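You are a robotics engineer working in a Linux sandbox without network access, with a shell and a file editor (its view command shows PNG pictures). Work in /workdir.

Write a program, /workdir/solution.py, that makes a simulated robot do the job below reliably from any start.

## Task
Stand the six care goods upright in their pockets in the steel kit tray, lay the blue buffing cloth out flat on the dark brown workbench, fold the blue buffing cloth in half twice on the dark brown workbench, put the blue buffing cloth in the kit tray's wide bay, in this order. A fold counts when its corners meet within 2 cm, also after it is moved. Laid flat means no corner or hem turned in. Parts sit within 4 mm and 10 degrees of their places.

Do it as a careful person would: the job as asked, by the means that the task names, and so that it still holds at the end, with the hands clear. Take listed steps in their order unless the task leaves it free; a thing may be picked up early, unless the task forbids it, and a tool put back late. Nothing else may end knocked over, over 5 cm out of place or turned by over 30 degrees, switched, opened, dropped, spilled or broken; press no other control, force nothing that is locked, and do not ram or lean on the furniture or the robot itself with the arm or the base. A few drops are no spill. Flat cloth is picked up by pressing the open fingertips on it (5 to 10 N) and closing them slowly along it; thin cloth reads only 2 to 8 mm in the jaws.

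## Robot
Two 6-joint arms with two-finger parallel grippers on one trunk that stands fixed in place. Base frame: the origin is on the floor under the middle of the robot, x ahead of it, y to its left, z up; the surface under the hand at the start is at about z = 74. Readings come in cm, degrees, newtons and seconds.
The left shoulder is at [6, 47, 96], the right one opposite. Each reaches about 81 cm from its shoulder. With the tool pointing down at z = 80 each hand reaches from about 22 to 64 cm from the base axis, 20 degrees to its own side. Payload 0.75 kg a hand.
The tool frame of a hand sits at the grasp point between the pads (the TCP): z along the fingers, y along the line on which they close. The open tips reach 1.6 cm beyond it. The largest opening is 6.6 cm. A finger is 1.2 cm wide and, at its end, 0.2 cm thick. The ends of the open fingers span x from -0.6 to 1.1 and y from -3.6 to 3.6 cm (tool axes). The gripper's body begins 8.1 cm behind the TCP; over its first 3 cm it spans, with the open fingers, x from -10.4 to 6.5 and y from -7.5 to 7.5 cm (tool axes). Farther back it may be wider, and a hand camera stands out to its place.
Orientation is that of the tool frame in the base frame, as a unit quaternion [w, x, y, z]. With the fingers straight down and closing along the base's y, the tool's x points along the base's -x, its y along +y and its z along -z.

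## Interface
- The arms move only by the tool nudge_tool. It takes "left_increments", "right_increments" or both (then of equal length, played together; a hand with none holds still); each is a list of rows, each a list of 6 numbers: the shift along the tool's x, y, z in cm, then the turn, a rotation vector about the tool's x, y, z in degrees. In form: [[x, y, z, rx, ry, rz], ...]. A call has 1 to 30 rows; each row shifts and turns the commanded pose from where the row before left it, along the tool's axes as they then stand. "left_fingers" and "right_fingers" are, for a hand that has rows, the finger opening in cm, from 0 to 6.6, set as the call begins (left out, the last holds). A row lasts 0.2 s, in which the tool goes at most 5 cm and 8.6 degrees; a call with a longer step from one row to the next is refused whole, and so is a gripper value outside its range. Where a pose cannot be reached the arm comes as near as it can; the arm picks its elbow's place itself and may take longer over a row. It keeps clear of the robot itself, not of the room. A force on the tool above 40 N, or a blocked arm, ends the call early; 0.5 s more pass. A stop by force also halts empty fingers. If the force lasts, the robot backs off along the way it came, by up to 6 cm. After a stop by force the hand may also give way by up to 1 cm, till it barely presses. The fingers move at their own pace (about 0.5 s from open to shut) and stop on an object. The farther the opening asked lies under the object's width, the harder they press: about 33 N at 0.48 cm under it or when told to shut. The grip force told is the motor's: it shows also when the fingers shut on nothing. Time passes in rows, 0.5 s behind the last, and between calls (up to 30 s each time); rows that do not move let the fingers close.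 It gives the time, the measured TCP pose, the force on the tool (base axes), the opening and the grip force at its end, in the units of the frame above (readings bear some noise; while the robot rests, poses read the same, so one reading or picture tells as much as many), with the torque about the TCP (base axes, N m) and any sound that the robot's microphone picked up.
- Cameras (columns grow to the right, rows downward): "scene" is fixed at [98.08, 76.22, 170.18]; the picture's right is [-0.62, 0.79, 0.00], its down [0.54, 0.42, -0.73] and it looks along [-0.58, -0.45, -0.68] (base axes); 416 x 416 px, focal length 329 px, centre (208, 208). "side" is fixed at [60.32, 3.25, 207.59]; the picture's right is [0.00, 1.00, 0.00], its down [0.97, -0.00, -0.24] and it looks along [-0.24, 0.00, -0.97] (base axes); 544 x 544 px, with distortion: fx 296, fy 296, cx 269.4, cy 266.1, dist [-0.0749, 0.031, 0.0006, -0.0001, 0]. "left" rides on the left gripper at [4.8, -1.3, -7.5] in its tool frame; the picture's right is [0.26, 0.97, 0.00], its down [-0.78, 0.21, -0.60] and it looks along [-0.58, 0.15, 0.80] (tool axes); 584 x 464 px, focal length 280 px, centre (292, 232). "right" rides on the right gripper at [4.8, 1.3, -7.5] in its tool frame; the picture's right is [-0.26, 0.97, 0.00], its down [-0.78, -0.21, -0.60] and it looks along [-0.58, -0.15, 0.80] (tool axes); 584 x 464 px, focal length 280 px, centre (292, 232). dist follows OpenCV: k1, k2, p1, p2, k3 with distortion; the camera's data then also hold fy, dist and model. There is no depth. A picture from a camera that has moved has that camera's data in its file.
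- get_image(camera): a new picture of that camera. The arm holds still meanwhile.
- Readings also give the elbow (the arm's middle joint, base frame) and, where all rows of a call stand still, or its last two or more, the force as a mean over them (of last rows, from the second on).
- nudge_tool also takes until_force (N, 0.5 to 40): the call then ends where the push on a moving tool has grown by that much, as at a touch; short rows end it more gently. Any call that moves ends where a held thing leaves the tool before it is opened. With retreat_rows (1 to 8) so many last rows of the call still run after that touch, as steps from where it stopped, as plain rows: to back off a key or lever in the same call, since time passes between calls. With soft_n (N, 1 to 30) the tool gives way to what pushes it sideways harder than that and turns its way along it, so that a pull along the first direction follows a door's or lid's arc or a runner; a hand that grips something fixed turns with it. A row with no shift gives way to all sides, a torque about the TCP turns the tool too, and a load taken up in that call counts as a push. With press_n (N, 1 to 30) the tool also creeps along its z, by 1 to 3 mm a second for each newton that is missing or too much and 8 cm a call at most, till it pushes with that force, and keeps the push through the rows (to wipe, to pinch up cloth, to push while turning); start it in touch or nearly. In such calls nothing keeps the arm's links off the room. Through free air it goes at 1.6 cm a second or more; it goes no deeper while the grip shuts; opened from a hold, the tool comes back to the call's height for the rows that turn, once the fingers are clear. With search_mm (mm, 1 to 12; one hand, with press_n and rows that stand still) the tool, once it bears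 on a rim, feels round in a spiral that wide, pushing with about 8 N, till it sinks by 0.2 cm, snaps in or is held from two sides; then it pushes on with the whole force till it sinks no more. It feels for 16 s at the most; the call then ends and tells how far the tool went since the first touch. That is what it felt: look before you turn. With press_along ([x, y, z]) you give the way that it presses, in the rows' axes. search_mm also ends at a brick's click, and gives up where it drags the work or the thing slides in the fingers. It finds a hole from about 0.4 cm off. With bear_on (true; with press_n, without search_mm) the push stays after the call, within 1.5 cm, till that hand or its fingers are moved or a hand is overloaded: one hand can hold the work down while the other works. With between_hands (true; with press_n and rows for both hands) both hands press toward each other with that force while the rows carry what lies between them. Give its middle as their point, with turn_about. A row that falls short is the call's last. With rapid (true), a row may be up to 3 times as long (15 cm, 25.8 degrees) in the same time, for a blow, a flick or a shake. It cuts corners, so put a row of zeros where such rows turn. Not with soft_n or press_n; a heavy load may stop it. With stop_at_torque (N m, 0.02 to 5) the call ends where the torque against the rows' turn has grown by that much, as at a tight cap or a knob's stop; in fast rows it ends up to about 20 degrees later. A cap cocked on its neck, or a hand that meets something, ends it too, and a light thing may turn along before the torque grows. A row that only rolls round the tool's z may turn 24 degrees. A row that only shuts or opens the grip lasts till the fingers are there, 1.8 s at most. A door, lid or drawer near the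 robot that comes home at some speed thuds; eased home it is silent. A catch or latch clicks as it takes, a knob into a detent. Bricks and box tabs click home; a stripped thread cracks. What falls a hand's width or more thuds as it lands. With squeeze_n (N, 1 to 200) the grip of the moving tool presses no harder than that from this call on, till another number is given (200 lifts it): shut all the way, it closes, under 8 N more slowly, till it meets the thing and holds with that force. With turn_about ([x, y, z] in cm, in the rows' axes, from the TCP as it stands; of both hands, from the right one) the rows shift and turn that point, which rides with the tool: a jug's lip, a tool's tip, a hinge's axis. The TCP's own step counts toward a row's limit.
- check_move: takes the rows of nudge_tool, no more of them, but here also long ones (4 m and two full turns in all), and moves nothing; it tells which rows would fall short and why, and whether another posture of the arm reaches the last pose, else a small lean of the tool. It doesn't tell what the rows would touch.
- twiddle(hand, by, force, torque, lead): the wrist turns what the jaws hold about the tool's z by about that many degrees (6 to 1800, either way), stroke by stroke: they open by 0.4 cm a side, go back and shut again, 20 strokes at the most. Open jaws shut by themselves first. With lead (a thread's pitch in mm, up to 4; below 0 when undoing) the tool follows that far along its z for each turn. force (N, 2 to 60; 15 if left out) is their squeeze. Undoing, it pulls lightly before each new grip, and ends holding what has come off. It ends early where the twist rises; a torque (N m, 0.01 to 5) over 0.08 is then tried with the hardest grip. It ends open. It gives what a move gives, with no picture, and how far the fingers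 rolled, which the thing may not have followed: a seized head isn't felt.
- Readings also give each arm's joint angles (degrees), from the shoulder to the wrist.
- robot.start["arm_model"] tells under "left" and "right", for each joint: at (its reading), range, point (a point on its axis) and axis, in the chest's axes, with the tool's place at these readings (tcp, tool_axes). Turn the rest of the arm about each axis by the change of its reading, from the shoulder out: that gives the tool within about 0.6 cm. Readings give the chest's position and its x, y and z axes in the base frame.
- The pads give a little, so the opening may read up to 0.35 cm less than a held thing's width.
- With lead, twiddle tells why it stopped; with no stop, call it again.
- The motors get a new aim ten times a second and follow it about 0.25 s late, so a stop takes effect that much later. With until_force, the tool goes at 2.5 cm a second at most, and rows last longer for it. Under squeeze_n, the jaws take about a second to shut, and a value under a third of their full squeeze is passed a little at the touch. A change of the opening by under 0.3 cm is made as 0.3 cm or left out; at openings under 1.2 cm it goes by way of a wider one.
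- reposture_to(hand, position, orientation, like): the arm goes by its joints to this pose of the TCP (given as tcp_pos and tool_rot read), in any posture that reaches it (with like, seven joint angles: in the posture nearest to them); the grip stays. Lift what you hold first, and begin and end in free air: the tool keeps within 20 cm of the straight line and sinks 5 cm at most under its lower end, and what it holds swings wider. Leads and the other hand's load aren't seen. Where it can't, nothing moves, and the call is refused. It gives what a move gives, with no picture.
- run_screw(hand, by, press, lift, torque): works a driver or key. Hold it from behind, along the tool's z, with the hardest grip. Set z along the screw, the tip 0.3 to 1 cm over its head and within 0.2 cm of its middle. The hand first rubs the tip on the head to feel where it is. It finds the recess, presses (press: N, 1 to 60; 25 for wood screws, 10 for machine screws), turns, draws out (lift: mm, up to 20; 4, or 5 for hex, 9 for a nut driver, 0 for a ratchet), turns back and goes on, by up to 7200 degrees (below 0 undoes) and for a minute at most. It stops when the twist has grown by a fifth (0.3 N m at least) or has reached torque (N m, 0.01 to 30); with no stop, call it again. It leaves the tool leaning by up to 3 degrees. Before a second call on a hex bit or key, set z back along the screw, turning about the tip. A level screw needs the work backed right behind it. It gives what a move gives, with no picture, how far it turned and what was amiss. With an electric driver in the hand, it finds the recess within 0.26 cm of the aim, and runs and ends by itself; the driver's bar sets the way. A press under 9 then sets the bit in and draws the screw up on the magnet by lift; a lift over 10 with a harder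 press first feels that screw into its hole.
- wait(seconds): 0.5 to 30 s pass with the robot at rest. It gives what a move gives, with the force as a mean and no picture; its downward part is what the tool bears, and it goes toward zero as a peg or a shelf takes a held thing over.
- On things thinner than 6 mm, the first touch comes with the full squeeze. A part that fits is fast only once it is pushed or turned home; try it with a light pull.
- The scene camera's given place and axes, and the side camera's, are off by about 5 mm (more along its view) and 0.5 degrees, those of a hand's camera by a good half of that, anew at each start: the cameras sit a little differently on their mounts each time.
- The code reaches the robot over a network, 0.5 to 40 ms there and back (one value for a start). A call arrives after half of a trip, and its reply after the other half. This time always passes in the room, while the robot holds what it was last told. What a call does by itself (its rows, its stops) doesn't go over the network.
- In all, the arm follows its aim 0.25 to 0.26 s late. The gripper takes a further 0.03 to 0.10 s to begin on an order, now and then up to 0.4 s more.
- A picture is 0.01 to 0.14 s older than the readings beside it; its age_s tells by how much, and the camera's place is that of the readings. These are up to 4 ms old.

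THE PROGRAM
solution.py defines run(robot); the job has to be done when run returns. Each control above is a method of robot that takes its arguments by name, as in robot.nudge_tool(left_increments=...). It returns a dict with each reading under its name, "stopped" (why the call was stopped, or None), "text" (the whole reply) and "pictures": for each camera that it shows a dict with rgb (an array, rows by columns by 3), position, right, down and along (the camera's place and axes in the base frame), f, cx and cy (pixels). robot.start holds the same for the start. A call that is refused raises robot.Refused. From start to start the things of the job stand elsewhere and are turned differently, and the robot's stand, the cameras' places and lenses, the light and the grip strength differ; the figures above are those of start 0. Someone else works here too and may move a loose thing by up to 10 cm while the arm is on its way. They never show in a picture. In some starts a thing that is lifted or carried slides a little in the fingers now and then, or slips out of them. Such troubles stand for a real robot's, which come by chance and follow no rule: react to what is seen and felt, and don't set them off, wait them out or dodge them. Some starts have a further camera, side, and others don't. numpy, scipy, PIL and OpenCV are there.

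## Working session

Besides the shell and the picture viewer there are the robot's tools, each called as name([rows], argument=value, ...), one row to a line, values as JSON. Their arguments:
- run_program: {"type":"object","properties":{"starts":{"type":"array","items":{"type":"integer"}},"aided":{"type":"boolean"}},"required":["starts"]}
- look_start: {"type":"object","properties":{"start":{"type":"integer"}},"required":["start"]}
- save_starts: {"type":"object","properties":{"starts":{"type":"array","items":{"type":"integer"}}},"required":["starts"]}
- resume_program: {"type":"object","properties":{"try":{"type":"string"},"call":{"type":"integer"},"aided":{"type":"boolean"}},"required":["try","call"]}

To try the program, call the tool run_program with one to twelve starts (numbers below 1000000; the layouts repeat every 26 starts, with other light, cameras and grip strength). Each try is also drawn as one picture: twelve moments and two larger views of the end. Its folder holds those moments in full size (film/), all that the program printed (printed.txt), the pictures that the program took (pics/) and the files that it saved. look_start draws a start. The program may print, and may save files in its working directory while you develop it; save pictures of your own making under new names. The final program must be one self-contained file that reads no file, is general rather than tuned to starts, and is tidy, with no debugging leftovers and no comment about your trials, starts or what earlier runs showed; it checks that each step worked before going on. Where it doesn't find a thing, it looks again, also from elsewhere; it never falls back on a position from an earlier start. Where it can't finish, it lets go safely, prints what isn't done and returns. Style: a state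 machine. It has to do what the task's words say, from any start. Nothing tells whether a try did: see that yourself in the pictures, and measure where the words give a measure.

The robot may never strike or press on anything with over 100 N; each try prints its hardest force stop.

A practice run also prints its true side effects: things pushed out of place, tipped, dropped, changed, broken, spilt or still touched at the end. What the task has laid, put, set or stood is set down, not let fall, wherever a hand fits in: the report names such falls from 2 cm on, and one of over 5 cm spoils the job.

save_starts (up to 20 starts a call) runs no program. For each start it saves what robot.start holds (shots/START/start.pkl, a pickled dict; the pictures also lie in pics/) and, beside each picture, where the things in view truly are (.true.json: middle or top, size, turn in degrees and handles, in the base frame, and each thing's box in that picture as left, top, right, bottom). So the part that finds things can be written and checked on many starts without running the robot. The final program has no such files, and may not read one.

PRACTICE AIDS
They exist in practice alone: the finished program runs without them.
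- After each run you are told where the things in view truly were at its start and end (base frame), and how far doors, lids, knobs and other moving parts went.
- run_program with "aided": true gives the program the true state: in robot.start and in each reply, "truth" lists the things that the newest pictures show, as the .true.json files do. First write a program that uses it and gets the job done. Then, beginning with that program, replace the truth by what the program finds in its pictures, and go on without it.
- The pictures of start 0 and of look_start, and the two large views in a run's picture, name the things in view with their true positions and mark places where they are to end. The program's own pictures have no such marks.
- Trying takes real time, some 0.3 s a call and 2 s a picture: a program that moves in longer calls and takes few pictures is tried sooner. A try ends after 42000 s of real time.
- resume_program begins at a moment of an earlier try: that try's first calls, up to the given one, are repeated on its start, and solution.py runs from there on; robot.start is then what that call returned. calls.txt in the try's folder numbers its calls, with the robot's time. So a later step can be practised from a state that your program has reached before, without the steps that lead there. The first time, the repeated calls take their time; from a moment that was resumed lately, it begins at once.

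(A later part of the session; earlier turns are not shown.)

```bash
cd /workdir && cat src/h_hold.py
```

```text
# ---------------------------------------------------------------- holding the cloth

FINGERTIP = vec(0.35, 0, TIP)
JOINT_SOFTNESS = vec(0.16, 0.16, 0.19, 0.5, 0.5, 0.5)
LEANS = np.arange(0.0, 72.0)
SPREAD, SWEEP = 4.0, 1.5


def tips_at(point, R):
    return Pose(point - R @ FINGERTIP, R)


def lean_needed(arm, point, R, axis, reach):
    """The least turn of the tool about `axis` through its tips that brings the wrist within `reach`."""
    back = R @ (arm.model.wrist - FINGERTIP)
    along, angles = axis * (axis @ back), np.radians(LEANS)[:, None]
    wrists = point + along + (back - along) * np.cos(angles) + np.cross(axis, back) * np.sin(angles)
    wrists = arm.base_fault(arm.errors).local(wrists)
    bent = arm.model.posture(wrists)[:, 1] - arm.errors[1] < arm.model.limits[1, 1] - 2.5
    easy = bent & (np.linalg.norm(wrists - arm.shoulder, axis=1) < reach)
    return LEANS[easy.argmax() if easy.any() else -1]


def reaching(arm, point, R):
    """The tool with its tips at the point and axes R, leaning away from its shoulder as far as it has to."""
    axis = np.cross(unit(flat(point - arm.shoulder)), UP)
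    return tips_at(point, turn(lean_needed(arm, point, R, axis, 57.0) * axis) @ R)


@functools.lru_cache(maxsize=None)
def gripper_tree():
    return spatial.cKDTree(gripper_cloud(SPREAD))


def arms_apart(joints):
    """The gap between the arms at the given joint angles."""
    if len(joints) < 2:
        return np.inf
    tools = [arm.tool_at(q) for arm, q in joints.items()]
    limbs = [np.linspace(tool.apply(arm.model.wrist), arm.model.chain(q + arm.errors[:6])[1][2], 7)
             for tool, (arm, q) in zip(tools, joints.items())]
    hands = gripper_tree().query(tools[0].local(tools[1].apply(gripper_cloud(SPREAD))))[0].min()
    forearms = [gripper_tree().query(tool.local(limb))[0].min() - 5.5 for tool, limb in zip(tools, limbs[::-1])]
    return min(hands, *forearms, spatial.distance.cdist(*limbs).min() - 11)


def passage(world, joints, stages, room=0.3, opening=3.0):
    """The arms' joints after they have gone from `joints` through stages of poses, or None if they cannot."""
    joints = dict(joints)
    for stage in stages:
        for arm, pose in zip(joints, stage):
            path = arm.line([pose], 3.0, seed=joints[arm])
            if path is None or any(q[4] < 10 or abs(q[5]) > 172 for q in path):
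                WHY['joints ' + arm.side] += 1
                return None
            if world.gaps(pose.apply(gripper_cloud(opening)))[1:].min() < room:
                WHY['room %s %s' % (arm.side, 'walls foam plate bin rags t t t t t t t'.split()[world.gaps(pose.apply(gripper_cloud(opening)))[1:].argmin()])] += 1
                return None
            joints[arm] = path[-1]
        if arms_apart(joints) < 1.5:
            WHY['apart'] += 1
            return None
    return joints


class Pinch:
    """How a hand sets its open fingertips on the cloth round a point, with its camera facing `yaw`.

    It leans about the line of its fingertips as far as reach and room ask; `joints` is None where no lean will do."""

    def __init__(self, world, arm, point, yaw, eye_distance=18.0):
        self.world, self.arm, self.point, self.yaw, self.eye_distance = world, arm, on_bench(point), yaw, eye_distance
        self.level, ahead = pointing_down(yaw), direction(yaw)
        axis = np.cross(ahead * np.sign(ahead @ (self.point - arm.shoulder)), UP)
        least, self.joints = lean_needed(arm, self.point, self.level, axis, 57.5), None
        for self.lean in [lean for lean in (least, least + 10, least + 20, least + 30) if lean <= 48] + [-12, -24] * int(least == 0):
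            R = turn(self.lean * axis) @ self.level
            edge = vec(0.5 * np.clip(-R[2, 0] / 0.15, -1, 1), 0, 0)
            self.tool = Pose(self.point + 0.2 * UP - R @ (FINGERTIP + edge), R)
            self.gap = min(world.gaps(self.tool.apply(gripper_cloud(SPREAD)))[1:].min(), self.tool.apply(GRIPPER[-8:])[:, 2].min() - BENCH - 0.8)
            self.joints = arm.joints_for(self.tool, np.zeros(6)) if self.gap > 0.8 else None
            if self.joints is not None:
                break

    def shifted(self, shift):
        return Pinch(self.world, self.arm, self.point + shift, self.yaw, self.eye_distance)

    def sideways(self, way):
        """The direction in which the fingers close, as far as it goes that way."""
        closing = self.level[:, 1]
        return closing * np.clip(1.5 * closing @ unit(way), -1, 1)

    def pressing(self, force):
        """Joints at which the fingertips bear down with about that force."""
        return self.joints - 0.46 * force * JOINT_SOFTNESS * self.arm.model.jacobian(self.joints)[1][2]

    def lookout_joints(self):
        """Joints above the pinch at which the camera looks at its place, or None."""
        tool = Pose(self.point - self.tool.R @ self.arm.mount.apply(self.eye_distance * unit((0, -0.4, 1))), self.tool.R)
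        for height in (8, 11, 14):
            tool = tool.shifted(over(BENCH + height, tool.apply(FINGERTIP)[2]) * UP)
            if self.world.gaps(tool.apply(gripper_cloud(OPEN))).min() > 1.0:
                return self.arm.joints_for(tool, self.joints)
        return None

    def cost(self):
        """How awkward the pinch is; infinite where the hand does not reach or fit, with some reach to spare."""
        if self.joints is None or abs(self.joints[5]) > 165 or self.joints[4] < 12 or self.lookout_joints is None \
                or self.shifted(1.8 * unit(flat(self.point - self.arm.shoulder))).joints is None:
            return np.inf
        return (self.lean / 25) ** 2 + 0.6 * over(2.5, self.gap) + over(abs(self.joints[5]), 90) / 60


class Carry:
    """One or two hands that carry the cloth together, to stations: their middle's x, y and z, their turn and their span.

    A single hand leads the cloth away from a point `behind` it."""

    def __init__(self, pinches, behind=None):
        self.pinches, self.arms = pinches, [pinch.arm for pinch in pinches]
        self.behind = behind
        self.middle = np.mean([pinch.point for pinch in pinches], axis=0)
        self.line = pinches[0].point - (pinches[-1].point if behind is None else behind)
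        self.station = vec(*self.middle[:2], BENCH + 2.2, 0, norm(pinches[0].point - pinches[-1].point))

    def tips(self, station):
        return [station[:3] + about_z(station[3]) @ unit(pinch.point - self.middle) * station[4] / 2 for pinch in self.pinches]

    def stages(self, stations, step=4.0):
        """The tools' poses on the way through the stations."""
        fine = [self.station]
        for end in stations:
            change = np.abs(end - fine[-1])
            fine += list(np.linspace(fine[-1], end, int(max(norm(change[:3]), change[3] / 3, change[4] / 2) / step) + 2)[1:])
        return [[reaching(pinch.arm, tip, about_z(station[3]) @ pinch.level) for pinch, tip in zip(self.pinches, self.tips(station))]
                for station in fine[1:]]

    def passable(self, world, stations):
        return passage(world, {pinch.arm: pinch.joints for pinch in self.pinches}, self.stages(stations, 6.0)) is not None


@dataclasses.dataclass
class FaceGrip:
    """How a hand takes all the layers of a folded cloth near an open corner, `inset` from its `side` and `depth` inside its hem.

    A stroke raises the end into an arch. The hand then lies over, slides its lower finger in under the arch and shuts."""

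    world: World
    arm: Arm
    stroker: Arm
    corner: np.ndarray
    inward: np.ndarray
    side: np.ndarray
    inset: float
    depth: float
    gathered: float
    facing: float
    askew: float

    ROLL, GAPE = 60.0, 6.0

    def __post_init__(self):
        self.hem = self.corner - self.inset * self.side
        self.way = about_z(self.askew * np.cross(self.side, self.inward)[2]) @ self.inward
        self.level, self.axis = pointing_down(heading(self.way) + self.facing), np.cross(self.way, UP)

    def stroke(self):
        deep = (1.4 + OPEN / 2 * abs(self.way @ self.side)) / (self.way @ self.inward)
        return Pinch(self.world, self.stroker, self.hem + deep * self.way, heading(self.way) + 180 * (self.stroker is not self.arm), 20.0)

    def shifted(self, shift):
        return dataclasses.replace(self, corner=self.corner + shift)

    def pose(self, point, roll, spin=0.0):
        """The tool with its tips at a point, lying over by `roll` and turned about the vertical by `spin`."""
        return reaching(self.arm, point, about_z(spin) @ turn(roll * self.axis) @ self.level)

    def lower_tip(self, depth, height):
        """The open tool lying over with its lower fingertip so far inside the hem and above the bench."""
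        R = turn(self.ROLL * self.axis) @ self.level
        return Pose(self.hem + depth * self.way + height * UP - R @ (FINGERTIP - vec(0, np.sign(R[2, 1]) * self.GAPE / 2, 0)), R)

    def tip_of(self, tool):
        """How far inside the hem and above the bench the open tool's lower fingertip is."""
        tip = tool.apply(FINGERTIP - vec(0, np.sign(tool.R[2, 1]) * self.GAPE / 2, 0)) - self.hem
        return vec(tip @ self.way, tip[2])

    def lying_over(self):
        return [self.pose(self.hem - 3 * self.way + 5 * UP, 0.5 * self.ROLL), self.lower_tip(-2.2, 1.5), self.lower_tip(-1.6, 0.5)]

    def shut(self):
        return tips_at(self.hem + self.depth * self.way + 1.1 * UP, turn(48 * self.axis) @ self.level)

    def joints_when_in(self):
        """The joints with the finger under the arch, or None if the hand does not reach or fit on the way there."""
        if not np.isfinite(self.stroke.cost):
            WHY['stroke ' + self.arm.side] += 1
            return None
        poses = [*self.lying_over(), self.lower_tip(-1.1, -0.1), self.lower_tip(self.depth, 0.5)]
        joints = self.arm.joints_for(poses[0], np.zeros(6))
        return None if joints is None else passage(self.world, {self.arm: joints}, [[pose] for pose in poses], 1.0)


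class Hands:
    """What the hands do with the cloth."""

    def __init__(self, body):
        self.body = body
        self.taken_at = {}

    def look_for(self, sheet, arm, joints, point, radius):
        """Look from these joints. Returns the view and how far from its charted place it shows the cloth round a point."""
        self.body.rise(arm, 82)
        self.body.travel(arm, joints, 86, OPEN)
        view = self.body.look(arm)
        shift = sheet.offset(view, point, radius)
        if shift is None:
            raise Trouble("the cloth does not lie as it was seen")
        return view, shift

    def glance(self, sheet, arm, point):
        """How far from its charted place a hand sees the cloth round a point, from the nearest viewpoint."""
        joints = next(arm.viewpoints(point, (20, 24, 28, 33), 81), None)
        if joints is None:
            raise Trouble("the %s hand cannot see the cloth" % arm.side)
        self.body.park(self.body.other(arm))
        return self.look_for(sheet, arm, joints, point, 6.0)[1]

    def sight(self, sheet, pinch, point, radius, on_line=False):
        """The same from above a pinch, across it by the white line there if the pinch is to be on one."""
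        view, shift = self.look_for(sheet, pinch.arm, pinch.lookout_joints, point, radius)
        return shift + white_line(view, pinch.point + shift, unit(pinch.point - point)) if on_line else shift

    def press(self, pinch, opening, force):
        body, arm = self.body, pinch.arm
        if pinch.joints is None:
            raise Trouble("the %s hand does not reach the cloth" % arm.side)
        body.move(arm, [pinch.tool.shifted(4 * UP), pinch.tool.shifted(1.2 * UP)], 2.5, opening)
        body.settle([arm], 0.22)
        self.slide([pinch], None, force)
        P('  pressed', arm.side, 'lean', pinch.lean, (arm.tool.p - pinch.tool.p).round(1), 'F', arm.force[2])

    def slide(self, pinches, opening, force):
        """Set the fingers' opening while the hands go on to pinches close by, bearing down."""
        paths = {pinch.arm: np.linspace(pinch.arm.goal, pinch.pressing(force), 5)[1:] for pinch in pinches}
        self.body.follow(paths, opening, free=False, squeeze_n=60)

    def pinch(self, pinch, inward):
        """Press the open fingertips on the cloth, draw the outer one to the inner one and lift a little. Returns the pinch then."""
        body, arm = self.body, pinch.arm
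        shut = pinch.shifted(pinch.sideways(inward) * SPREAD / 2)
        shut = pinch if shut.joints is None else shut
        for force in (7, 9):
            self.press(pinch, SPREAD, force)
            self.taken_at[arm] = shut.tool
            with contextlib.suppress(Slip):
                self.slide([shut], 0.0, force)
            with contextlib.suppress(Slip):
                body.move(arm, [shut.tool.shifted(2 * UP)], 1.0, 0.0, free=False)
            P('  pinched', arm.side, arm.opening)
            if self.holding(arm):
                return shut
        raise Trouble("the %s hand does not get hold of the cloth" % arm.side)

    def arch(self, grip):
        """Gather the end into an arch that is high enough to stand by itself."""
        body, arm = self.body, grip.stroker
        self.press(grip.stroke, OPEN, 5.5)
        with contextlib.suppress(Slip):
            body.follow({arm: [arm.goal] * 2}, grip.gathered, free=False, squeeze_n=200)
        with contextlib.suppress(Slip):
            body.move(arm, [grip.stroke.tool.shifted(1.3 * UP)], 1.0, grip.gathered + 0.5, free=False)
        body.move(arm, [grip.stroke.tool.shifted(3.5 * UP)], 1.5, OPEN, free=False)

    def smooth(self, pinch):
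        """Press the fingertips astride an arch and part them, so that it lies flat again."""
        self.set_down_on(pinch, 2.5)
        self.body.follow({pinch.arm: [pinch.arm.goal] * 3}, OPEN, free=False)
        self.body.move(pinch.arm, [pinch.tool.shifted(4 * UP)], 1.5, free=False)

    def slide_under(self, grip):
        """Feel for the bench with the lower finger, and slide it along the bench in under the arch."""
        body, arm = self.body, grip.arm
        body.settle([arm], 0.2)
        CLOTH('arch', grip)
        body.move(arm, [grip.lower_tip(-1.4, -0.8)], 0.4, free=False)
        floor = grip.tip_of(arm.tool)[1]
        P('  touch', grip.tip_of(arm.tool), arm.force)
        body.move(arm, [grip.lower_tip(-1.2, floor - 0.25), grip.lower_tip(grip.depth - 1.1, floor - 0.25)], 0.5, free=False)
        P('  slid', grip.tip_of(arm.tool), arm.force)
        lag = np.clip(grip.depth - 1.1 - grip.tip_of(arm.tool)[0], 0, 1.2)
        body.move(arm, [grip.lower_tip(grip.depth - 1.1 + lag, floor - 0.1), grip.lower_tip(grip.depth + lag / 2, floor + 0.6)], 0.5, free=False)
        P('  in', grip.tip_of(arm.tool))

    def get_under(self, sheet, grip):
        """Bring the lower finger under a folded cloth's end, each hand after a look of its own. Returns the grip as it then is."""
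        body, arm, stroker = self.body, grip.arm, grip.stroker
        own = None if stroker is arm else self.glance(sheet, arm, grip.corner)
        body.park(body.other(stroker))
        stroked = grip.shifted(self.sight(sheet, grip.stroke, grip.corner, 6.0))
        self.arch(stroked)
        grip = stroked if own is None else grip.shifted(own)
        if own is not None:
            body.park(stroker)
            body.travel(arm, arm.joints_for(grip.lying_over()[0].shifted(5 * UP), np.zeros(6)), 86)
        body.move(arm, grip.lying_over(), 2.5, grip.GAPE)
        self.slide_under(grip)
        return grip

    def set_down_on(self, pinch, opening):
        """Come over a pinch and bear lightly on the cloth there with the open fingertips."""
        self.body.rise(pinch.arm, 82)
        self.body.travel(pinch.arm, pinch.arm.joints_for(reaching(pinch.arm, pinch.point + 7 * UP, pinch.tool.R), pinch.joints), 81, opening)
        self.press(pinch, opening, 4.5)

    def shut_on(self, grip, thickness):
        """Shut the fingers. If they hold less than that thickness, a layer is left out: they withdraw, and the arch is smoothed."""
        body, arm = self.body, grip.arm
        body.follow({arm: arm.line([grip.shut()], 1.0, 3)}, 0.0, free=False)
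        self.taken_at[arm] = grip.shut()
        CLOTH('shut %.2f' % arm.opening, grip)
        if not self.holding(arm, thickness):
            body.follow({arm: arm.line([grip.lower_tip(grip.depth - 0.5, 0.6)], 1.0, 3)}, grip.GAPE, free=False)
            body.move(arm, [grip.lower_tip(-2.2, 1.2), grip.lying_over()[0]], 1.0, free=False)
            self.taken_at.clear()
            body.park(body.other(grip.stroker))
            self.smooth(grip.stroke)
            raise Trouble("the fingers do not hold all the layers")

    def lay_down(self, arm, laying, leaving):
        """Take the cloth through the poses, open the fingers and withdraw."""
        self.body.move(arm, laying, 2.0, free=False)
        if not self.holding(arm):
            raise Trouble("the cloth has left the fingers")
        self.body.follow({arm: arm.line([laying[-1].shifted(0.45 * UP)], 1.0, 2)}, 2.2, free=False)
        self.taken_at.clear()
        self.body.move(arm, leaving, 1.5, free=False)

    def holding(self, arm, least=0.08):
        return arm in self.taken_at and least < arm.opening < 2.0

    def carry(self, carry, stations, step=2.5):
        self.body.move_both(dict(zip(carry.arms, zip(*carry.stages(stations)))), step, free=False)
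        carry.station = stations[-1]
        if not all(self.holding(arm) for arm in carry.arms):
            raise Trouble("the cloth has left the fingers")

    def stretch(self, carry, step, most):
        """Part the hands until the cloth between them holds them back; returns their span then."""
        while True:
            span = norm(np.subtract(*[arm.tool.apply(FINGERTIP) for arm in carry.arms]))
            P('  span %.1f lag %.2f' % (span, carry.station[4] - span))
            if carry.station[4] - span > 0.75 or carry.station[4] + step > most:
                return span
            self.carry(carry, [carry.station + vec(0, 0, 0, 0, step)])

    def iron(self, strokes):
        """Land the fingertips and part them under pressure, so that the pinched pleats lie flat again."""
        fitting = [all(pinch.joints is not None for pinch in stroke) for stroke in strokes]
        P('  iron', fitting)
        self.body.move_both({landed.arm: [reaching(landed.arm, landed.point + 1.2 * UP, landed.level) if not fits
                                          else landed.tool.shifted(0.4 * UP)] for (landed, _), fits in zip(strokes, fitting)}, 1.5, free=False)
        for pinches, opening in zip(zip(*itertools.compress(strokes, fitting)), (None, SPREAD + 0.4)):
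            self.slide(pinches, opening, 4)

    def let_go(self, carry, opening):
        """Open the fingers and draw them up and away."""
        self.body.set_fingers(carry.arms, opening)
        self.taken_at.clear()
        paths = {}
        for arm, tip in zip(carry.arms, carry.tips(carry.station)):
            tool, away = arm.tool_at(arm.goal), unit(flat(arm.shoulder - tip))
            paths[arm] = [tool.shifted(3 * UP + away), tool.shifted(10 * UP + 5 * away)]
        self.body.move_both(paths, 1.5, free=False)

    def put_back(self):
        """Lower what the hands hold to where they took it, let go, and rise."""
        body = self.body
        tools = {arm: tool for arm, tool in self.taken_at.items() if self.holding(arm, 0.02)}
        if tools:
            above = lambda arm: tools[arm].shifted(max(arm.tool.p[2] - tools[arm].p[2], 2) * UP)
            far = [arm for arm in tools if norm(flat(arm.tool.p - tools[arm].p)) > 8]
            if far and len(tools) == 1:
                body.rise(far[0], BENCH + 29)
            for stage in (above, lambda arm: tools[arm].shifted(0.8 * UP)):
                goals = {arm: arm.joints_for(stage(arm), np.zeros(6)) for arm in tools}
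                if all(q is not None for q in goals.values()):
                    count = max(len(arm.sweep(q)) for arm, q in goals.items())
                    body.follow({arm: np.linspace(arm.goal, q, 2 * count + 1)[1:] for arm, q in goals.items()}, free=False)
        body.set_fingers(body.arms, SPREAD, squeeze_n=200)
        self.taken_at.clear()
        for arm in body.arms:
            body.rise(arm)
```

```bash
cd /workdir && cat src/i_lay.py && cat src/dev3.py
```

```text
# ---------------------------------------------------------------- where and how to lay the cloth

def slant(arm, points, ahead=None):
    """Roughly the sine of the lean with which a hand reaches points on the bench, leaning outward or along `ahead`."""
    reach = points[..., :2] - arm.shoulder[:2]
    distance = np.linalg.norm(reach, axis=-1)
    along = distance if ahead is None else np.abs((reach * ahead[..., :2]).sum(-1))
    spare = 55.0 ** 2 - distance ** 2 + along ** 2
    return np.maximum(along - np.sqrt(np.abs(spare)) * np.sign(spare), 0) / 21.6


class Berths:
    """The places and headings at which a shape might be laid on the bench, each with its cost.

    In a berth's frame y runs along the shape, to the left, and the hands lay it along x, moving the `way` given by a sign."""

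    def __init__(self, world, depth, length, hang, yaw=0.0):
        grid = np.meshgrid(np.arange(28, 62, 1.5), np.arange(-40, 36, 1.5), yaw + np.arange(-36, 37, 6.0), (1, -1), (7.5, 4.0))
        self.x, self.y, self.yaw, self.way, self.drag = (values.ravel() for values in grid)
        self.world, self.depth, self.hang = world, depth, hang
        self.ahead = np.column_stack([np.cos(np.radians(self.yaw)), np.sin(np.radians(self.yaw))])
        self.left = self.ahead[:, ::-1] * (-1, 1)
        self.end = self.way * (depth / 2 - 1.6)
        self.start = self.end - self.way * (hang + self.drag)
        self.cost = ((self.yaw - yaw) / 40) ** 2 + (7.5 - self.drag) / 3
        across = np.linspace(-length / 2, length / 2, 9)
        room = np.min([on_chart(world.room, self.at(x, y)) for x in np.linspace(-depth / 2, depth / 2, 5) for y in across], 0)
        self.cost += 0.4 * over(3.5, room) ** 2 + 1e3 * (room < 0.8)
        self.keep_clear([self.start - 2 * self.way], across, 2.0)
        for place in world.cramped:
            self.cost += 2 * np.exp(-(np.hypot(self.x - place[0], self.y - place[1]) / 4) ** 2)

    def at(self, x, y):
        return np.column_stack([self.x, self.y]) + self.ahead * np.reshape(x, (-1, 1)) + self.left * np.reshape(y, (-1, 1))

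    def keep_clear(self, xs, ys, margin):
        """Charge for points that come near to what stands on the bench."""
        gap = np.min([on_chart(self.world.to_any, self.at(x, y)) for x in xs for y in ys], 0)
        self.cost += 0.5 * over(margin + 1.5, gap) ** 2 + 1e3 * (gap < margin - 1.5)

    def mind_bin(self, x, y):
        """Charge for a hand at a point whose body may come near to the bin."""
        self.cost += 0.25 * over(12.5, on_chart(self.world.to_bin, self.at(x, y))) ** 2

    def reach(self, arm, x, y, weight, ahead=None):
        """The cost of a hand's coming to a point."""
        points = self.at(x, y)
        sine = slant(arm, points, ahead)
        near = over(25.5, points[:, 0]) + over(26, np.linalg.norm(points - arm.shoulder[:2], axis=1))
        return weight * sine ** 2 + 100 * over(sine, 0.72) + near * min(weight, 4) / 4

    def carried_by(self, arms, span, weight):
        for arm in arms:
            y = arm.sign * span / 2
            self.cost += self.reach(arm, self.start, y, 1.0) + self.reach(arm, self.end, y, weight)
            self.mind_bin(self.end, y)

    def best(self, cost=0.0, count=14):
        """The cheapest berths that differ from each other."""
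        cost = self.cost + cost
        for _ in range(count):
            i = cost.argmin()
            if cost[i] > 200:
                return
            frame = Pose(vec(self.x[i], self.y[i], BENCH), about_z(self.yaw[i]))
            yield Lay(frame, self.way[i], self.start[i], self.end[i], self.hang, cost[i])
            near = np.hypot(self.x - self.x[i], self.y - self.y[i]) + np.abs(self.yaw - self.yaw[i]) / 4 < 2.9
            cost = np.where(near & (self.way == self.way[i]), np.inf, cost)


class Lay(collections.namedtuple("Lay", "frame way start end hang cost")):
    """The hanging cloth is lowered along a slope, so that its lower edge lands first and trails."""

    SHARES = (0.1, 0.25, 0.5, 0.75, 0.9, 1.0)

    def station(self, carry, x, height, span):
        spin = wrap(heading(self.frame.R[:, 1] if len(carry.arms) > 1 else self.way * self.frame.R[:, 0]) - heading(carry.line))
        return vec(*self.frame.apply((x, 0, height)), spin, span)

    def lifting(self, carry, span):
        start = self.station(carry, self.start, self.hang + 3.5, span)
        between = carry.station + (start - carry.station) * vec(0.25, 0.25, 0.7, 0.25, 0.0)
        return [carry.station + vec(0, 0, 4, 0, 0), between, start]

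    def lowering(self, carry, span):
        return [self.station(carry, self.start + share * (self.end - self.start), 1.2 + (self.hang - 1.2) * (1 - share ** 1.3), span)
                for share in self.SHARES]

    def ironing(self, carry, span):
        """For each hand, the pinch with which it lands, sweeping its corner out, and the one at which its parted fingers end."""
        strokes, ahead = [], self.way * self.frame.R[:, 0]
        station = self.lowering(carry, span)[-2]
        for held, tip in zip(carry.pinches, carry.tips(station)):
            outward, onward = (unit(tip - station[:3]), 2.3 * ahead) if len(carry.arms) > 1 else (ahead, 0)
            landed = Pinch(held.world, held.arm, tip - SWEEP * outward + onward, held.yaw + station[3])
            strokes.append((landed, landed.shifted(SWEEP * outward + landed.sideways(outward) * SPREAD / 2 + 2.2 * ahead)))
        return strokes


def pinches_near(world, sheet, arm, place, hem):
    """The best few pinches near a place on the outline that have both fingertips on the cloth, with their costs.

    Fingers that close along the `hem` leave the least of it to turn over."""
    centres = place + box_points(*[np.arange(-8, 8, 0.25)] * 2, (0,))
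    distances, found = np.linalg.norm(centres - place, axis=1), {90: [], -90: []}
    for askew in np.arange(-90, 90, 22.5):
        closing = about_z(askew) @ hem
        inside = np.min([on_chart(sheet.depth, centres + side * closing) for side in (-SPREAD / 2 - 0.7, 0, SPREAD / 2 + 0.7)], 0)
        far = distances + 100 * (inside < 1.1)
        for facing in found:
            pinch = Pinch(world, arm, centres[far.argmin()], heading(closing) + facing)
            found[facing].append((pinch.cost + far.min() / 2 + abs(askew) / 60, pinch))
    cost = lambda entry: entry[0]
    return sorted([entry for own in found.values() for entry in sorted(own, key=cost)[:2] if cost(entry) < 50], key=cost)


def pinch_pairs(options, count=8):
    """The best pairs of pinches, from two lists with costs, at which the arms keep clear of each other."""
    pairs = sorted(itertools.product(*options), key=lambda pair: pair[0][0] + pair[1][0])
    apart = lambda a, b: min(arms_apart({a.arm: first, b.arm: second}) for first, second in
                             ((a.joints, b.joints), (a.lookout_joints, b.joints), (a.joints, b.lookout_joints)))
    return itertools.islice(((a, b) for (_, a), (_, b) in pairs if apart(a, b) > 2.5), count)


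def folding_pinches(world, arm, middle, frame):
    """The pinches, with their costs, that a hand can make at the middle of the flat cloth's short hem."""
    pinches = [Pinch(world, arm, middle - 2 * arm.sign * frame.R[:, 1], heading(frame.R[:, 0]) + facing, 25.0) for facing in (-90, 90)]
    return [(pinch.cost, pinch) for pinch in pinches if np.isfinite(pinch.cost)]


def long_hems(sheet):
    """Pairs of the outline's tips that may end a long hem that lies on top, with how doubtful each is, the likeliest first."""
    found = []
    for a, b in itertools.combinations(sheet.tips(), 2):
        flaws = [tip.flaw + min(min(angle_between(leg, unit(other.place - tip.place)) for leg in tip.legs) / 30, 1)
                 for tip, other in ((a, b), (b, a))]
        shortfall = LENGTH - norm(a.place - b.place)
        doubt = 0.6 * sum(flaws) + min(flaws) + max((shortfall / 4.5) ** 2, -shortfall) + 6 * (1 - sheet.alignment(a.place, b.place))
        found.append((doubt, a.place, b.place))
    return sorted(found, key=lambda entry: entry[0])


def far_ends(sheet):
    """The two points of the outline that are the farthest apart."""
    distances = spatial.distance.cdist(sheet.outline, sheet.outline)
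    return [sheet.outline[i] for i in np.unravel_index(distances.argmax(), distances.shape)]


Spreading = collections.namedtuple("Spreading", "ends carry lay least most")


def plan_spreading(world, arms, sheet, ends, is_hem):
    """How to take the cloth at two ends, stretch it and lay it down again, or None.

    Held by a diagonal, its other two corners then show. Held by a long hem it lies flat, if it keeps the same face up."""
    left, right = arms
    berths = Berths(world, WIDTH, LENGTH, 26.0) if is_hem else Berths(world, 23.5, 47.0, 22.0)
    berths.carried_by(arms, 31.5 if is_hem else 39.0, 3.0)
    if is_hem:
        berths.cost += sum(berths.reach(arm, 0, arm.sign * 17.4, 6.0, berths.left) for arm in arms)
        berths.mind_bin(0, -17.4)
    else:
        berths.cost += np.min([berths.reach(arm, -berths.way * 9.5, arm.sign * 5, 4.0) for arm in arms], 0)
    foldable = lambda lay: not is_hem or all(folding_pinches(world, arm, lay.frame.apply((0, arm.sign * y, 0)), lay.frame)
                                             for arm in arms for y in (LENGTH / 2 - 1, LENGTH / 2 + 1))
    for ends in sorted((ends, ends[::-1]), key=lambda pair: sum(norm(end - arm.shoulder) ** 2 for end, arm in zip(pair, arms))):
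        hem = unit(ends[0] - ends[1])
        leading = np.sign((ends[0] - sheet.outline.mean(0)) @ np.cross(hem, UP))
        for pinches in pinch_pairs([pinches_near(world, sheet, arm, end, hem) for arm, end in zip(arms, ends)]):
            carry = Carry(pinches)
            least, most = (carry.station[4] - 5.0, LENGTH - 5.5) if is_hem else (max(carry.station[4] - 5.0, 24.0), 43.0)
            lays = berths.best(1e3 * (berths.way != leading), 40) if is_hem else berths.best(7.0 * (berths.way < 0), 16)
            for lay in itertools.islice(filter(foldable, lays), 12):
                if all(pinch.joints is not None for stroke in lay.ironing(carry, most - 3) for pinch in stroke if is_hem) \
                        and all(carry.passable(world, lay.lifting(carry, least) + lay.lowering(carry, span)) for span in (least, most)):
                    return Spreading(ends, carry, lay, least, most)
    return None


def plan_pulling(world, arms, sheet, places):
    """How one hand can take the cloth near one of the places and draw it out long across the bench, or None."""
    berths = Berths(world, 40.0, 22.0, 35.0, 90.0)
    berths.cost += sum(berths.reach(arm, 19 * arm.sign, 0, 4.0) for arm in arms)
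    berths.mind_bin(-19, 0)
    for place in places:
        near = sheet.outline[np.linalg.norm(sheet.outline - place, axis=1) < 10]
        inward = unit(near.mean(0) - place + 0.02 * (sheet.outline.mean(0) - place))
        spin = wrap(berths.yaw + 90 * (1 + berths.way) - heading(inward))
        for arm in sorted(arms, key=lambda arm: norm(place - arm.shoulder)):
            cost = berths.reach(arm, berths.start, 0, 1.0) + berths.reach(arm, berths.end, 0, 6.0, berths.left)
            for _, pinch in pinches_near(world, sheet, arm, place, inward)[:3]:
                carry = Carry([pinch], pinch.point + 20 * inward)
                for lay in berths.best(cost + np.abs(spin) / 120, 8):
                    if carry.passable(world, high_lifting(carry, lay) + lay.lowering(carry, 0)):
                        return Spreading([place], carry, lay, 0, 0)
    return None


def high_lifting(carry, lay):
    """Stations that lift the cloth straight up before they take it anywhere."""
    start = lay.station(carry, lay.start, lay.hang + 3, 0)
    return [carry.station + vec(0, 0, lay.hang + 6, 0, 0), start + vec(0, 0, 5, 0, 0), start]


def face_grips(world, arms, corner, inward, side, sizes, askews):
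    """The face grips at a corner that the first of the arms has reach and room for, each with its joints when it is in."""
    arm = arms[0]
    for askew, stroker, facing in itertools.product(askews, arms, (90 * arm.sign, -90 * arm.sign)):
        grip = FaceGrip(world, arm, stroker, corner, inward, side, *sizes, facing, askew)
        joints = grip.joints_when_in()
        if joints is not None:
            yield grip, joints


def folding_over(grip, corner):
    """The poses that roll a strip's gripped end over and draw it onto the corner at the other end, and those that leave it.

    The hand stays so low that the cloth to either side of it stands up instead of flopping over."""
    along = unit(corner - grip.corner)
    side = unit(grip.side - along * (grip.side @ along))
    half = norm(corner - grip.corner) / 2
    crease, run = corner - grip.inset * side - half * along, half - grip.depth + V.get("over", 0.2)
    stations = ((-0.9, 3.6, 38), (-0.76, 5.2, 5), (-0.46, 5.5, -25), (0, 5.0, -22), (0.44, 4.7, -22), (0.82, 3.7, -22), (0.97, 2.6, -27), (1, 1.2, -40))
    beyond = crease + (run + 3.3) * along
    return ([grip.pose(crease + share * run * along + height * UP, roll) for share, height, roll in stations],
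            [grip.pose(beyond + 2.8 * UP, -28), grip.pose(beyond + 10 * UP, -10)])


def plan_second_fold(world, arm, corners, side):
    """The grip with which the right hand folds a strip from one open corner onto the other, or None."""
    for grip, joints in face_grips(world, [arm], corners[0], unit(corners[1] - corners[0]), side, (7.6, V.get("depth2", 1.7), V.get("span2", 3.3)), (0, 10, -10)):
        if passage(world, joints, [[pose] for pose in itertools.chain([grip.shut()], *folding_over(grip, corners[1]))]):
            return grip
    return None


def plan_first_fold(world, arms, sheet):
    """How to take the flat cloth by the middles of its short hems and lay it down as a strip, or None."""
    left, right = arms
    frame = sheet.rectangle()[0]
    middles = [(sheet.corner(1, arm.sign)[0] + sheet.corner(-1, arm.sign)[0]) / 2 for arm in arms]
    options = [folding_pinches(world, arm, middle, frame) for arm, middle in zip(arms, middles)]
    berths = Berths(world, WIDTH / 2, LENGTH, 14.5)
    berths.carried_by(arms, LENGTH - 4, 6.0)
    end, hem = LENGTH / 2, -berths.way * WIDTH / 4
    wrist = lambda arm, x, y: np.linalg.norm(berths.at(x, y) - arm.shoulder[:2], axis=1)
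    berths.cost += 0.15 * over(wrist(right, 0, end + 8.5), 55.5) ** 2 + 0.15 * over(wrist(right, 0, -end - 17), 53) ** 2
    berths.cost += 0.05 * over(wrist(left, hem * 0.3, end + 13), 52) ** 2 + berths.reach(left, hem * 0.3, end - 1.4, 3.0, berths.left)
    berths.cost += 1.5 * (berths.way < 0) + 3 * (berths.drag < 7)
    for sign, offset in ((1, 0.3 * hem), (-1, 0 * hem)):
        berths.keep_clear([offset + x for x in (-6.5, 2, 10.4)], (sign * (end + 10), sign * (end + 15.5)), 1.5)
    for plan_on, pinches in itertools.product((plan_stowing_cloth, plan_dragging), pinch_pairs(options, 2)):
        carry = Carry(pinches)
        for lay in berths.best(count=20):
            side = -lay.way * lay.frame.R[:, 0]
            corners = [lay.frame.apply((0, y, 0)) + side * WIDTH / 4 for y in (-end, end)]
            span = carry.station[4]
            if carry.passable(world, lay.lifting(carry, span) + lay.lowering(carry, span)) \
                    and plan_second_fold(world, right, corners, side) \
                    and plan_on(world, arms, corners[1], -lay.frame.R[:, 1], side):
                return middles, carry, lay
    return None


Stowing = collections.namedtuple("Stowing", "carrying laying leaving smoothing")


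def stowing(grip, way, roll):
    """The poses that carry the folded cloth to the tray's bay, lay it in and leave it, and the pinch that smooths its arch.

    The far end lands first and trails. At the last the hand swerves, so that the loose corners trail too and cannot tuck under."""
    tray = grip.world.tray
    spin = wrap(heading(way * tray.R[:, 1]) - heading(grip.inward))
    inward, side = about_z(spin) @ grip.inward, about_z(spin) @ grip.side
    hem = tray.apply((BAY, 0, FLOOR)) - 8.7 * inward + (7.3 - grip.inset) * side
    at = lambda behind, aside, height, lean=roll: grip.pose(hem + (grip.depth + behind) * inward + aside * side + height * UP, lean, spin)
    stations = ((21, -3.6, 21), (19, -3.0, 18.7), (15, -1.6, 15.5), (11, -0.2, 12), (6.5, 1.4, 8.3), (3, 2.1, 5), (1.2, 1.5, 3.2), (0.3, 0.6, 2), (0, 0, 1.3))
    high = grip.hem + 30 * UP + 8 * grip.way
    across = flat(at(*stations[0]).apply(FINGERTIP) - high)
    carrying = [grip.pose(grip.hem + 6 * UP + 4 * grip.way, 45), grip.pose(grip.hem + 15 * UP + 7 * grip.way, 35)]
    carrying += [grip.pose(high + share * across, 35, share * spin) for share in np.linspace(0, 1, 7)]
    return Stowing(carrying, [at(*station) for station in stations], [at(-1.5, 0, 3), at(-2.6, 0, 5.5, 0.8 * roll), at(-2.6, 0, 12, 0.3 * roll)],
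                   Pinch(grip.world, grip.arm, hem + 1.2 * inward, heading(inward)))


def plan_stowing_cloth(world, arms, corner, inward, side, inset=5.5):
    """The left hand's grip on the folded cloth and how it takes it to the bay, or None."""
    for grip, joints in face_grips(world, arms, corner, inward, side, (inset, V.get('depth4', 2.1), 2.6), (0, 12)):
        for roll, way in itertools.product((35, 27, 19), sorted((1, -1), key=lambda way: -way * world.tray.R[:, 1] @ inward)):
            plan = stowing(grip, way, roll)
            if passage(world, joints, [[pose] for pose in [grip.shut()] + plan.carrying + plan.laying + plan.leaving], 0.1, 1.4):
                P('  way', way, 'roll', roll, 'smooth', plan.smoothing.joints is not None, plan.smoothing.lean)
                return grip, plan
    return None


def plan_dragging(world, arms, corner, inward, side):
    """How a hand, bearing on the folded cloth's middle, slides it to where it can be taken: the pinches on the way, or None."""
    arm_of = lambda along, across: along * QUARTER[1] / 2 * inward + across * QUARTER[0] / 2 * side
    middle, (left, right) = corner + arm_of(1, -1), arms
    berths = Berths(world, *QUARTER, 0.0)
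    turns = wrap(berths.yaw - 90 - heading(inward))
    wrist = np.linalg.norm(berths.at(0, QUARTER[1] / 2 + 14) - left.shoulder[:2], axis=1)
    berths.keep_clear((-9, 0, 9), QUARTER[1] / 2 + vec(10, 15.5), 2.0)
    cost = 0.1 * over(wrist, 50) ** 2 + 0.1 * over(30, wrist) ** 2 + berths.reach(right, 0, -3, 6.0) + 1e3 * (berths.way < 0)
    for lay in berths.best(cost + np.hypot(berths.x - middle[0], berths.y - middle[1]) / 10 + np.abs(turns) / 60, 20):
        shift, spin = lay.frame.p - middle, wrap(heading(-lay.frame.R[:, 1]) - heading(inward))
        shares = np.linspace(0, 1, int(max(norm(shift), abs(spin) / 6)) + 3)
        swept = [middle + share * shift + about_z(share * spin) @ arm_of(*signs) for share in shares for signs in itertools.product((-1, 0, 1), repeat=2)]
        room = on_chart(world.room, np.array(swept))
        if room.min() >= min(room[:9].min(), 1.0) - 0.4 \
                and plan_stowing_cloth(world, arms, lay.frame.p + about_z(spin) @ (corner - middle), about_z(spin) @ inward, about_z(spin) @ side):
            for arm, yaw in itertools.product((right, left), heading(inward) + vec(0, 180, 90, -90)):
                pinches = [Pinch(world, arm, middle + share * shift, yaw + share * spin) for share in shares]
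                if all(pinch.joints is not None for pinch in pinches) and np.isfinite(pinches[0].cost) \
                        and np.abs(np.diff([pinch.joints for pinch in pinches], axis=0)).max() < 8:
                    return pinches
    return None


import pickle, time
LOG=[]; OUT=open('out.txt','w'); T0=time.time(); WHY=collections.Counter()
np.set_printoptions(linewidth=200,suppress=True,precision=2,legacy='1.25')
class Spy:
    def __init__(s,r): s.r=r; s.start=r.start; s.Refused=r.Refused; s.clock=r.start.get('clock',0); s.truth=r.start.get('truth'); s.n=0; s.last=r.start; s.aided='truth' in r.start; SPY.append(s)
    def __getattr__(s,name):
        def call(**k):
            try: r=getattr(s.r,name)(**k)
            except s.Refused as e: P('REFUSED',name,str(e)[:200]); s.n+=1; raise
            s.n+=1; s.clock=r.get('clock',s.clock); s.truth=r.get('truth',s.truth); s.aided|='truth' in r
            if 'clock' in r: s.last=r
            extra={k:v for k,v in r.items() if k not in ('text','pictures','truth','stopped','clock','chest position','chest axes') and not k.startswith(('left_','right_')) and 'joints allow' not in k and 'stops so far' not in k}
            if extra and name!='get_image': P('EXTRA',name,str(extra)[:400])
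            if r.get('stopped'): P('STOPPED',name,r['stopped'])
            return r
        return call
V={}; SPY=[]; JOBS=[]; GAUGE=[np.zeros(3)]
def P(*a): print('[%d %.0fs]'%(SPY[0].n,SPY[0].clock),*a,file=OUT,flush=True)
def true(name): return [t for t in (SPY[0].truth or []) if name in t['name']]
def CLOTH(tag,grip=None):
    if not SPY[0].aided: return
    cams=JOBS[0].body.fixed_cameras
    if grip is not None: JOBS[0].body.look(grip.arm); LOG[-1]['tag']=tag; cams=[None]+cams
    if tag=='decide': cams=[None]+cams
    TRUTH.clear()
    for cam in cams:
        if cam: SPY[0].get_image(camera=cam)
        if true('blue'): break
    else: return P('TRUE',tag,'not seen')
    t=true('blue')[0]; tr=true('steel kit tray')
    if tr: GAUGE[0]=flat(JOBS[0].world.tray.p-tr[0]['centre'])
    c=np.array(t['own_corners'])+GAUGE[0]; d=np.sort(spatial.distance.pdist(c)); h=np.sort(spatial.distance.pdist(c[:,:2]))
    TRUTH[:]=[d,t]
    if tag in('down','FINAL','hang'):
        l=JOBS[0].world.tray.local(c); P('TRUE',tag,'x',(l[:,0]-BAY).round(1),'y',l[:,1].round(1),'z',(c[:,2]-FLOOR).round(1),'top',t['top_z'],'max %.1f'%d[-1])
    elif grip is None: P('TRUE',tag,'open',t['lies_open'],'top',t['top_z'],(c-BENCH*UP).round(1).tolist(),'gaps',d.round(1),'level %.1f'%h[-1])
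    else: P('TRUE',tag,'in',((c-grip.hem)@grip.inward).round(1),'side',((c-grip.hem)@grip.side).round(1),'z',(c[:,2]-BENCH).round(1),'top',t['top_z'],'max %.1f'%d[-1])
VIEWS=[]; TRUTH=[]; OPT=eval('dict(%s)'%open('/workdir/opts.txt').read())
def EXTRA(job,point):
    a=job.left; qs=list(itertools.islice(a.viewpoints(point,(26,30,34),87),30))
    for q in qs[::max(len(qs)//3,1)][:3]: job.body.travel(a,q,fingers=OPEN); job.body.look(a); LOG[-1]['tag']='bay'
_decide=ClothJob.decide
def decide(s):
    r=_decide(s); P('VERDICT',r.__name__)
    if TRUTH and OPT.get('gate'):
        d,t=TRUTH
        if r.__name__=='fold_again' and d[1]>2.3: P('GATE strip'); s.done=[]; r=s.spread
        if r.__name__=='stow' and d[-1]>2.6: P('GATE quarter'); s.done=[]; r=s.pull
    return None if OPT.get('once') and r.__name__ in('spread','pull') and s.attempts['first fold'] else r
ClothJob.decide=decide
_add=Sheet.add
def add(s,v):
    if not s.sharpness.any(): VIEWS.clear()
    VIEWS.append(v); _add(s,v)
Sheet.add=add
def SHOW(job):
    sheet=job.sheet; im=np.zeros(BENCH_CHART.shape+(3,),np.uint8); best=np.zeros(BENCH_CHART.shape)
    for v in VIEWS:
        s=sharpness(v,CLOTH_POINTS); b=s>best; im[b]=sample(v.rgb,v.project(CLOTH_POINTS))[b]; best[b]=s[b]
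    im=(255*(im/255.)**0.7).astype(np.uint8)
    for t in sheet.tips(): cv2.circle(im,tuple(np.round(BENCH_CHART.cells(t.place)).astype(int).tolist()),4,(255,0,0),1)
    im=cv2.getRectSubPix(im,(260,300),tuple(map(float,BENCH_CHART.cells(sheet.outline.mean(0))))).transpose(1,0,2)[::-1,::-1]
    cv2.imwrite('sheet_%04d.jpg'%SPY[0].n,np.ascontiguousarray(im[:,:,::-1])); P('  views',len(VIEWS))
_look=Body.look
def look(self,arm):
    v=_look(self,arm); v.n=SPY[0].n
    LOG.append(dict(n=SPY[0].n,side=arm.side,q=arm.q.copy(),pose=(v.pose.p,v.pose.R),mount=(arm.mount.p,arm.mount.R),opening=arm.opening,truth=SPY[0].truth,errors=arm.errors.copy(),tint=v.bench_tint))
    return v
Body.look=look
def dump(**k): pickle.dump(dict(log=LOG,start={a:b for a,b in SPY[0].start.items() if a!='pictures'},**k),open('log.pkl','wb'))
def bare_view(v):
    for k in ('smooth','shade','tint','tint_bounds','rgb'): v.__dict__.pop(k,None)
    v.likenesses={}; return v
class Saver(pickle.Pickler):
    def persistent_id(s,o):
        if isinstance(o,type) and globals().get(o.__name__) is o and o.__module__==Pose.__module__: return ('cls',o.__name__)
        if isinstance(o,Spy): return ('robot',)
        if isinstance(o,Kind): return ('kind',o.name)
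        if isinstance(o,np.ndarray) and o.shape[:2]==(464,584) and o.dtype==np.float32: return ('none',)
class Loader(pickle.Unpickler):
    def persistent_load(s,p): return None if p[0]=='none' else globals()[p[1]] if p[0]=='cls' else SPY[0] if p[0]=='robot' else KINDS[p[1]]
def mark(r): return [r['clock']]+list(r['left_tcp_pos'])+list(r['right_tcp_pos'])
def keep(job,state):
    import gzip
    with gzip.open('ck_%d.pkz'%SPY[0].n,'wb',1) as f:
        pickle.dump(dict(n=SPY[0].n,mark=mark(SPY[0].last),state=state),f); Saver(f).dump(job)
    P('KEPT',state)
def opener(f):
    import gzip
    return gzip.open(f,'rb') if f.endswith('z') else open(f,'rb')
def revive():
    import glob
    m=np.array(mark(SPY[0].start)); best=[]
    for f in glob.glob('/workdir/runs/*/ck_*.pk?'):
        h=pickle.load(opener(f)); d=np.abs(np.array(h['mark'])-m); best.append((d[0]*0.05+d[1:].sum(),f))
    d,f=min(best,key=lambda b:(round(b[0],2),[-ord(c) for c in b[1]]))
    with opener(f) as fh: h=pickle.load(fh); job=Loader(fh).load()
    (job.world.__dict__).setdefault('cramped',[]); job.__dict__.setdefault('holds',[]); SPY[0].n=h['n']; P('REVIVED',f,'%.2f'%d,h['state']); job.body.note(SPY[0].start)
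    if d>1.0:
        for arm in job.body.arms: job.body.synchronise(arm)
    return job,h['state']
KEEP={'chart_bench','fold_once','fold_again','stow','spread'}
def drive(job,state):
    while state:
        if state.__name__ in KEEP: keep(job,state.__name__)
        if state.__name__ in('spread','pull') and time.time()-T0>OPT.get('real',1e9): return P('TIME')
        if state.__name__=='choose' and not OPT.get('goods',1): return
        if state.__name__ in OPT.get('stop',()): return
        WHY.clear(); t=time.time()
        try: state=state()
        except Trouble as trouble: state=job.recover(state,trouble)
        if WHY: P('  why',dict(WHY))
Machine.run=drive
def variant():
    L=open('/workdir/variants.txt').read().strip().split('\n'); open('/workdir/variants.txt','w').write('\n'.join(L[1:]+L[:1])); P('VARIANT',L[0]); return eval('dict(%s)'%L[0])
def main(robot):
    if robot.start['clock']<1:
        job=Job(robot); JOBS.append(job); job.run(job.wake); state='finish'
    else:
        job,state=revive(); JOBS.append(job); V.update(variant())
        for k in V:
            if k.isupper(): setattr(FaceGrip,k,V[k])
    if isinstance(job,Job):
        job=ClothJob(job); state='chart_bench'
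    job.run(getattr(job,state)); job.job.finish(); P('END',job.done,dict(job.attempts))
def run(robot):
    robot=Spy(robot)
    try: main(robot)
    except Exception:
        import traceback; P(traceback.format_exc()); print('EXC')
    P('real',time.time()-T0)
    dump()
```

```bash
cd /workdir; cat ss.py
```

```text
import sys,glob,cv2,numpy as np,os
rows=[]; n=int(os.environ.get('N',9)); k=float(os.environ.get('K',0.7))
for r in sys.argv[1:]:
  for d in sorted(glob.glob('runs/%s*'%r)):
    ims=[]
    for f in sorted(glob.glob(d+'/sheet_*.jpg')):
        im=cv2.resize(cv2.imread(f),None,fx=k,fy=k,interpolation=cv2.INTER_AREA); cv2.putText(im,d.split('/')[1].replace('start','')+'@'+str(int(f[-8:-4])),(2,12),0,0.4,(0,255,255),1); ims.append(im)
    ims=ims[int(os.environ.get('A',0)):]
    while ims: part=ims[:n]; ims=ims[n:]; rows.append(np.hstack(part+[part[0]*0]*(n-len(part))))
cv2.imwrite('v/a.jpg',np.vstack(rows),[cv2.IMWRITE_JPEG_QUALITY,88])
```

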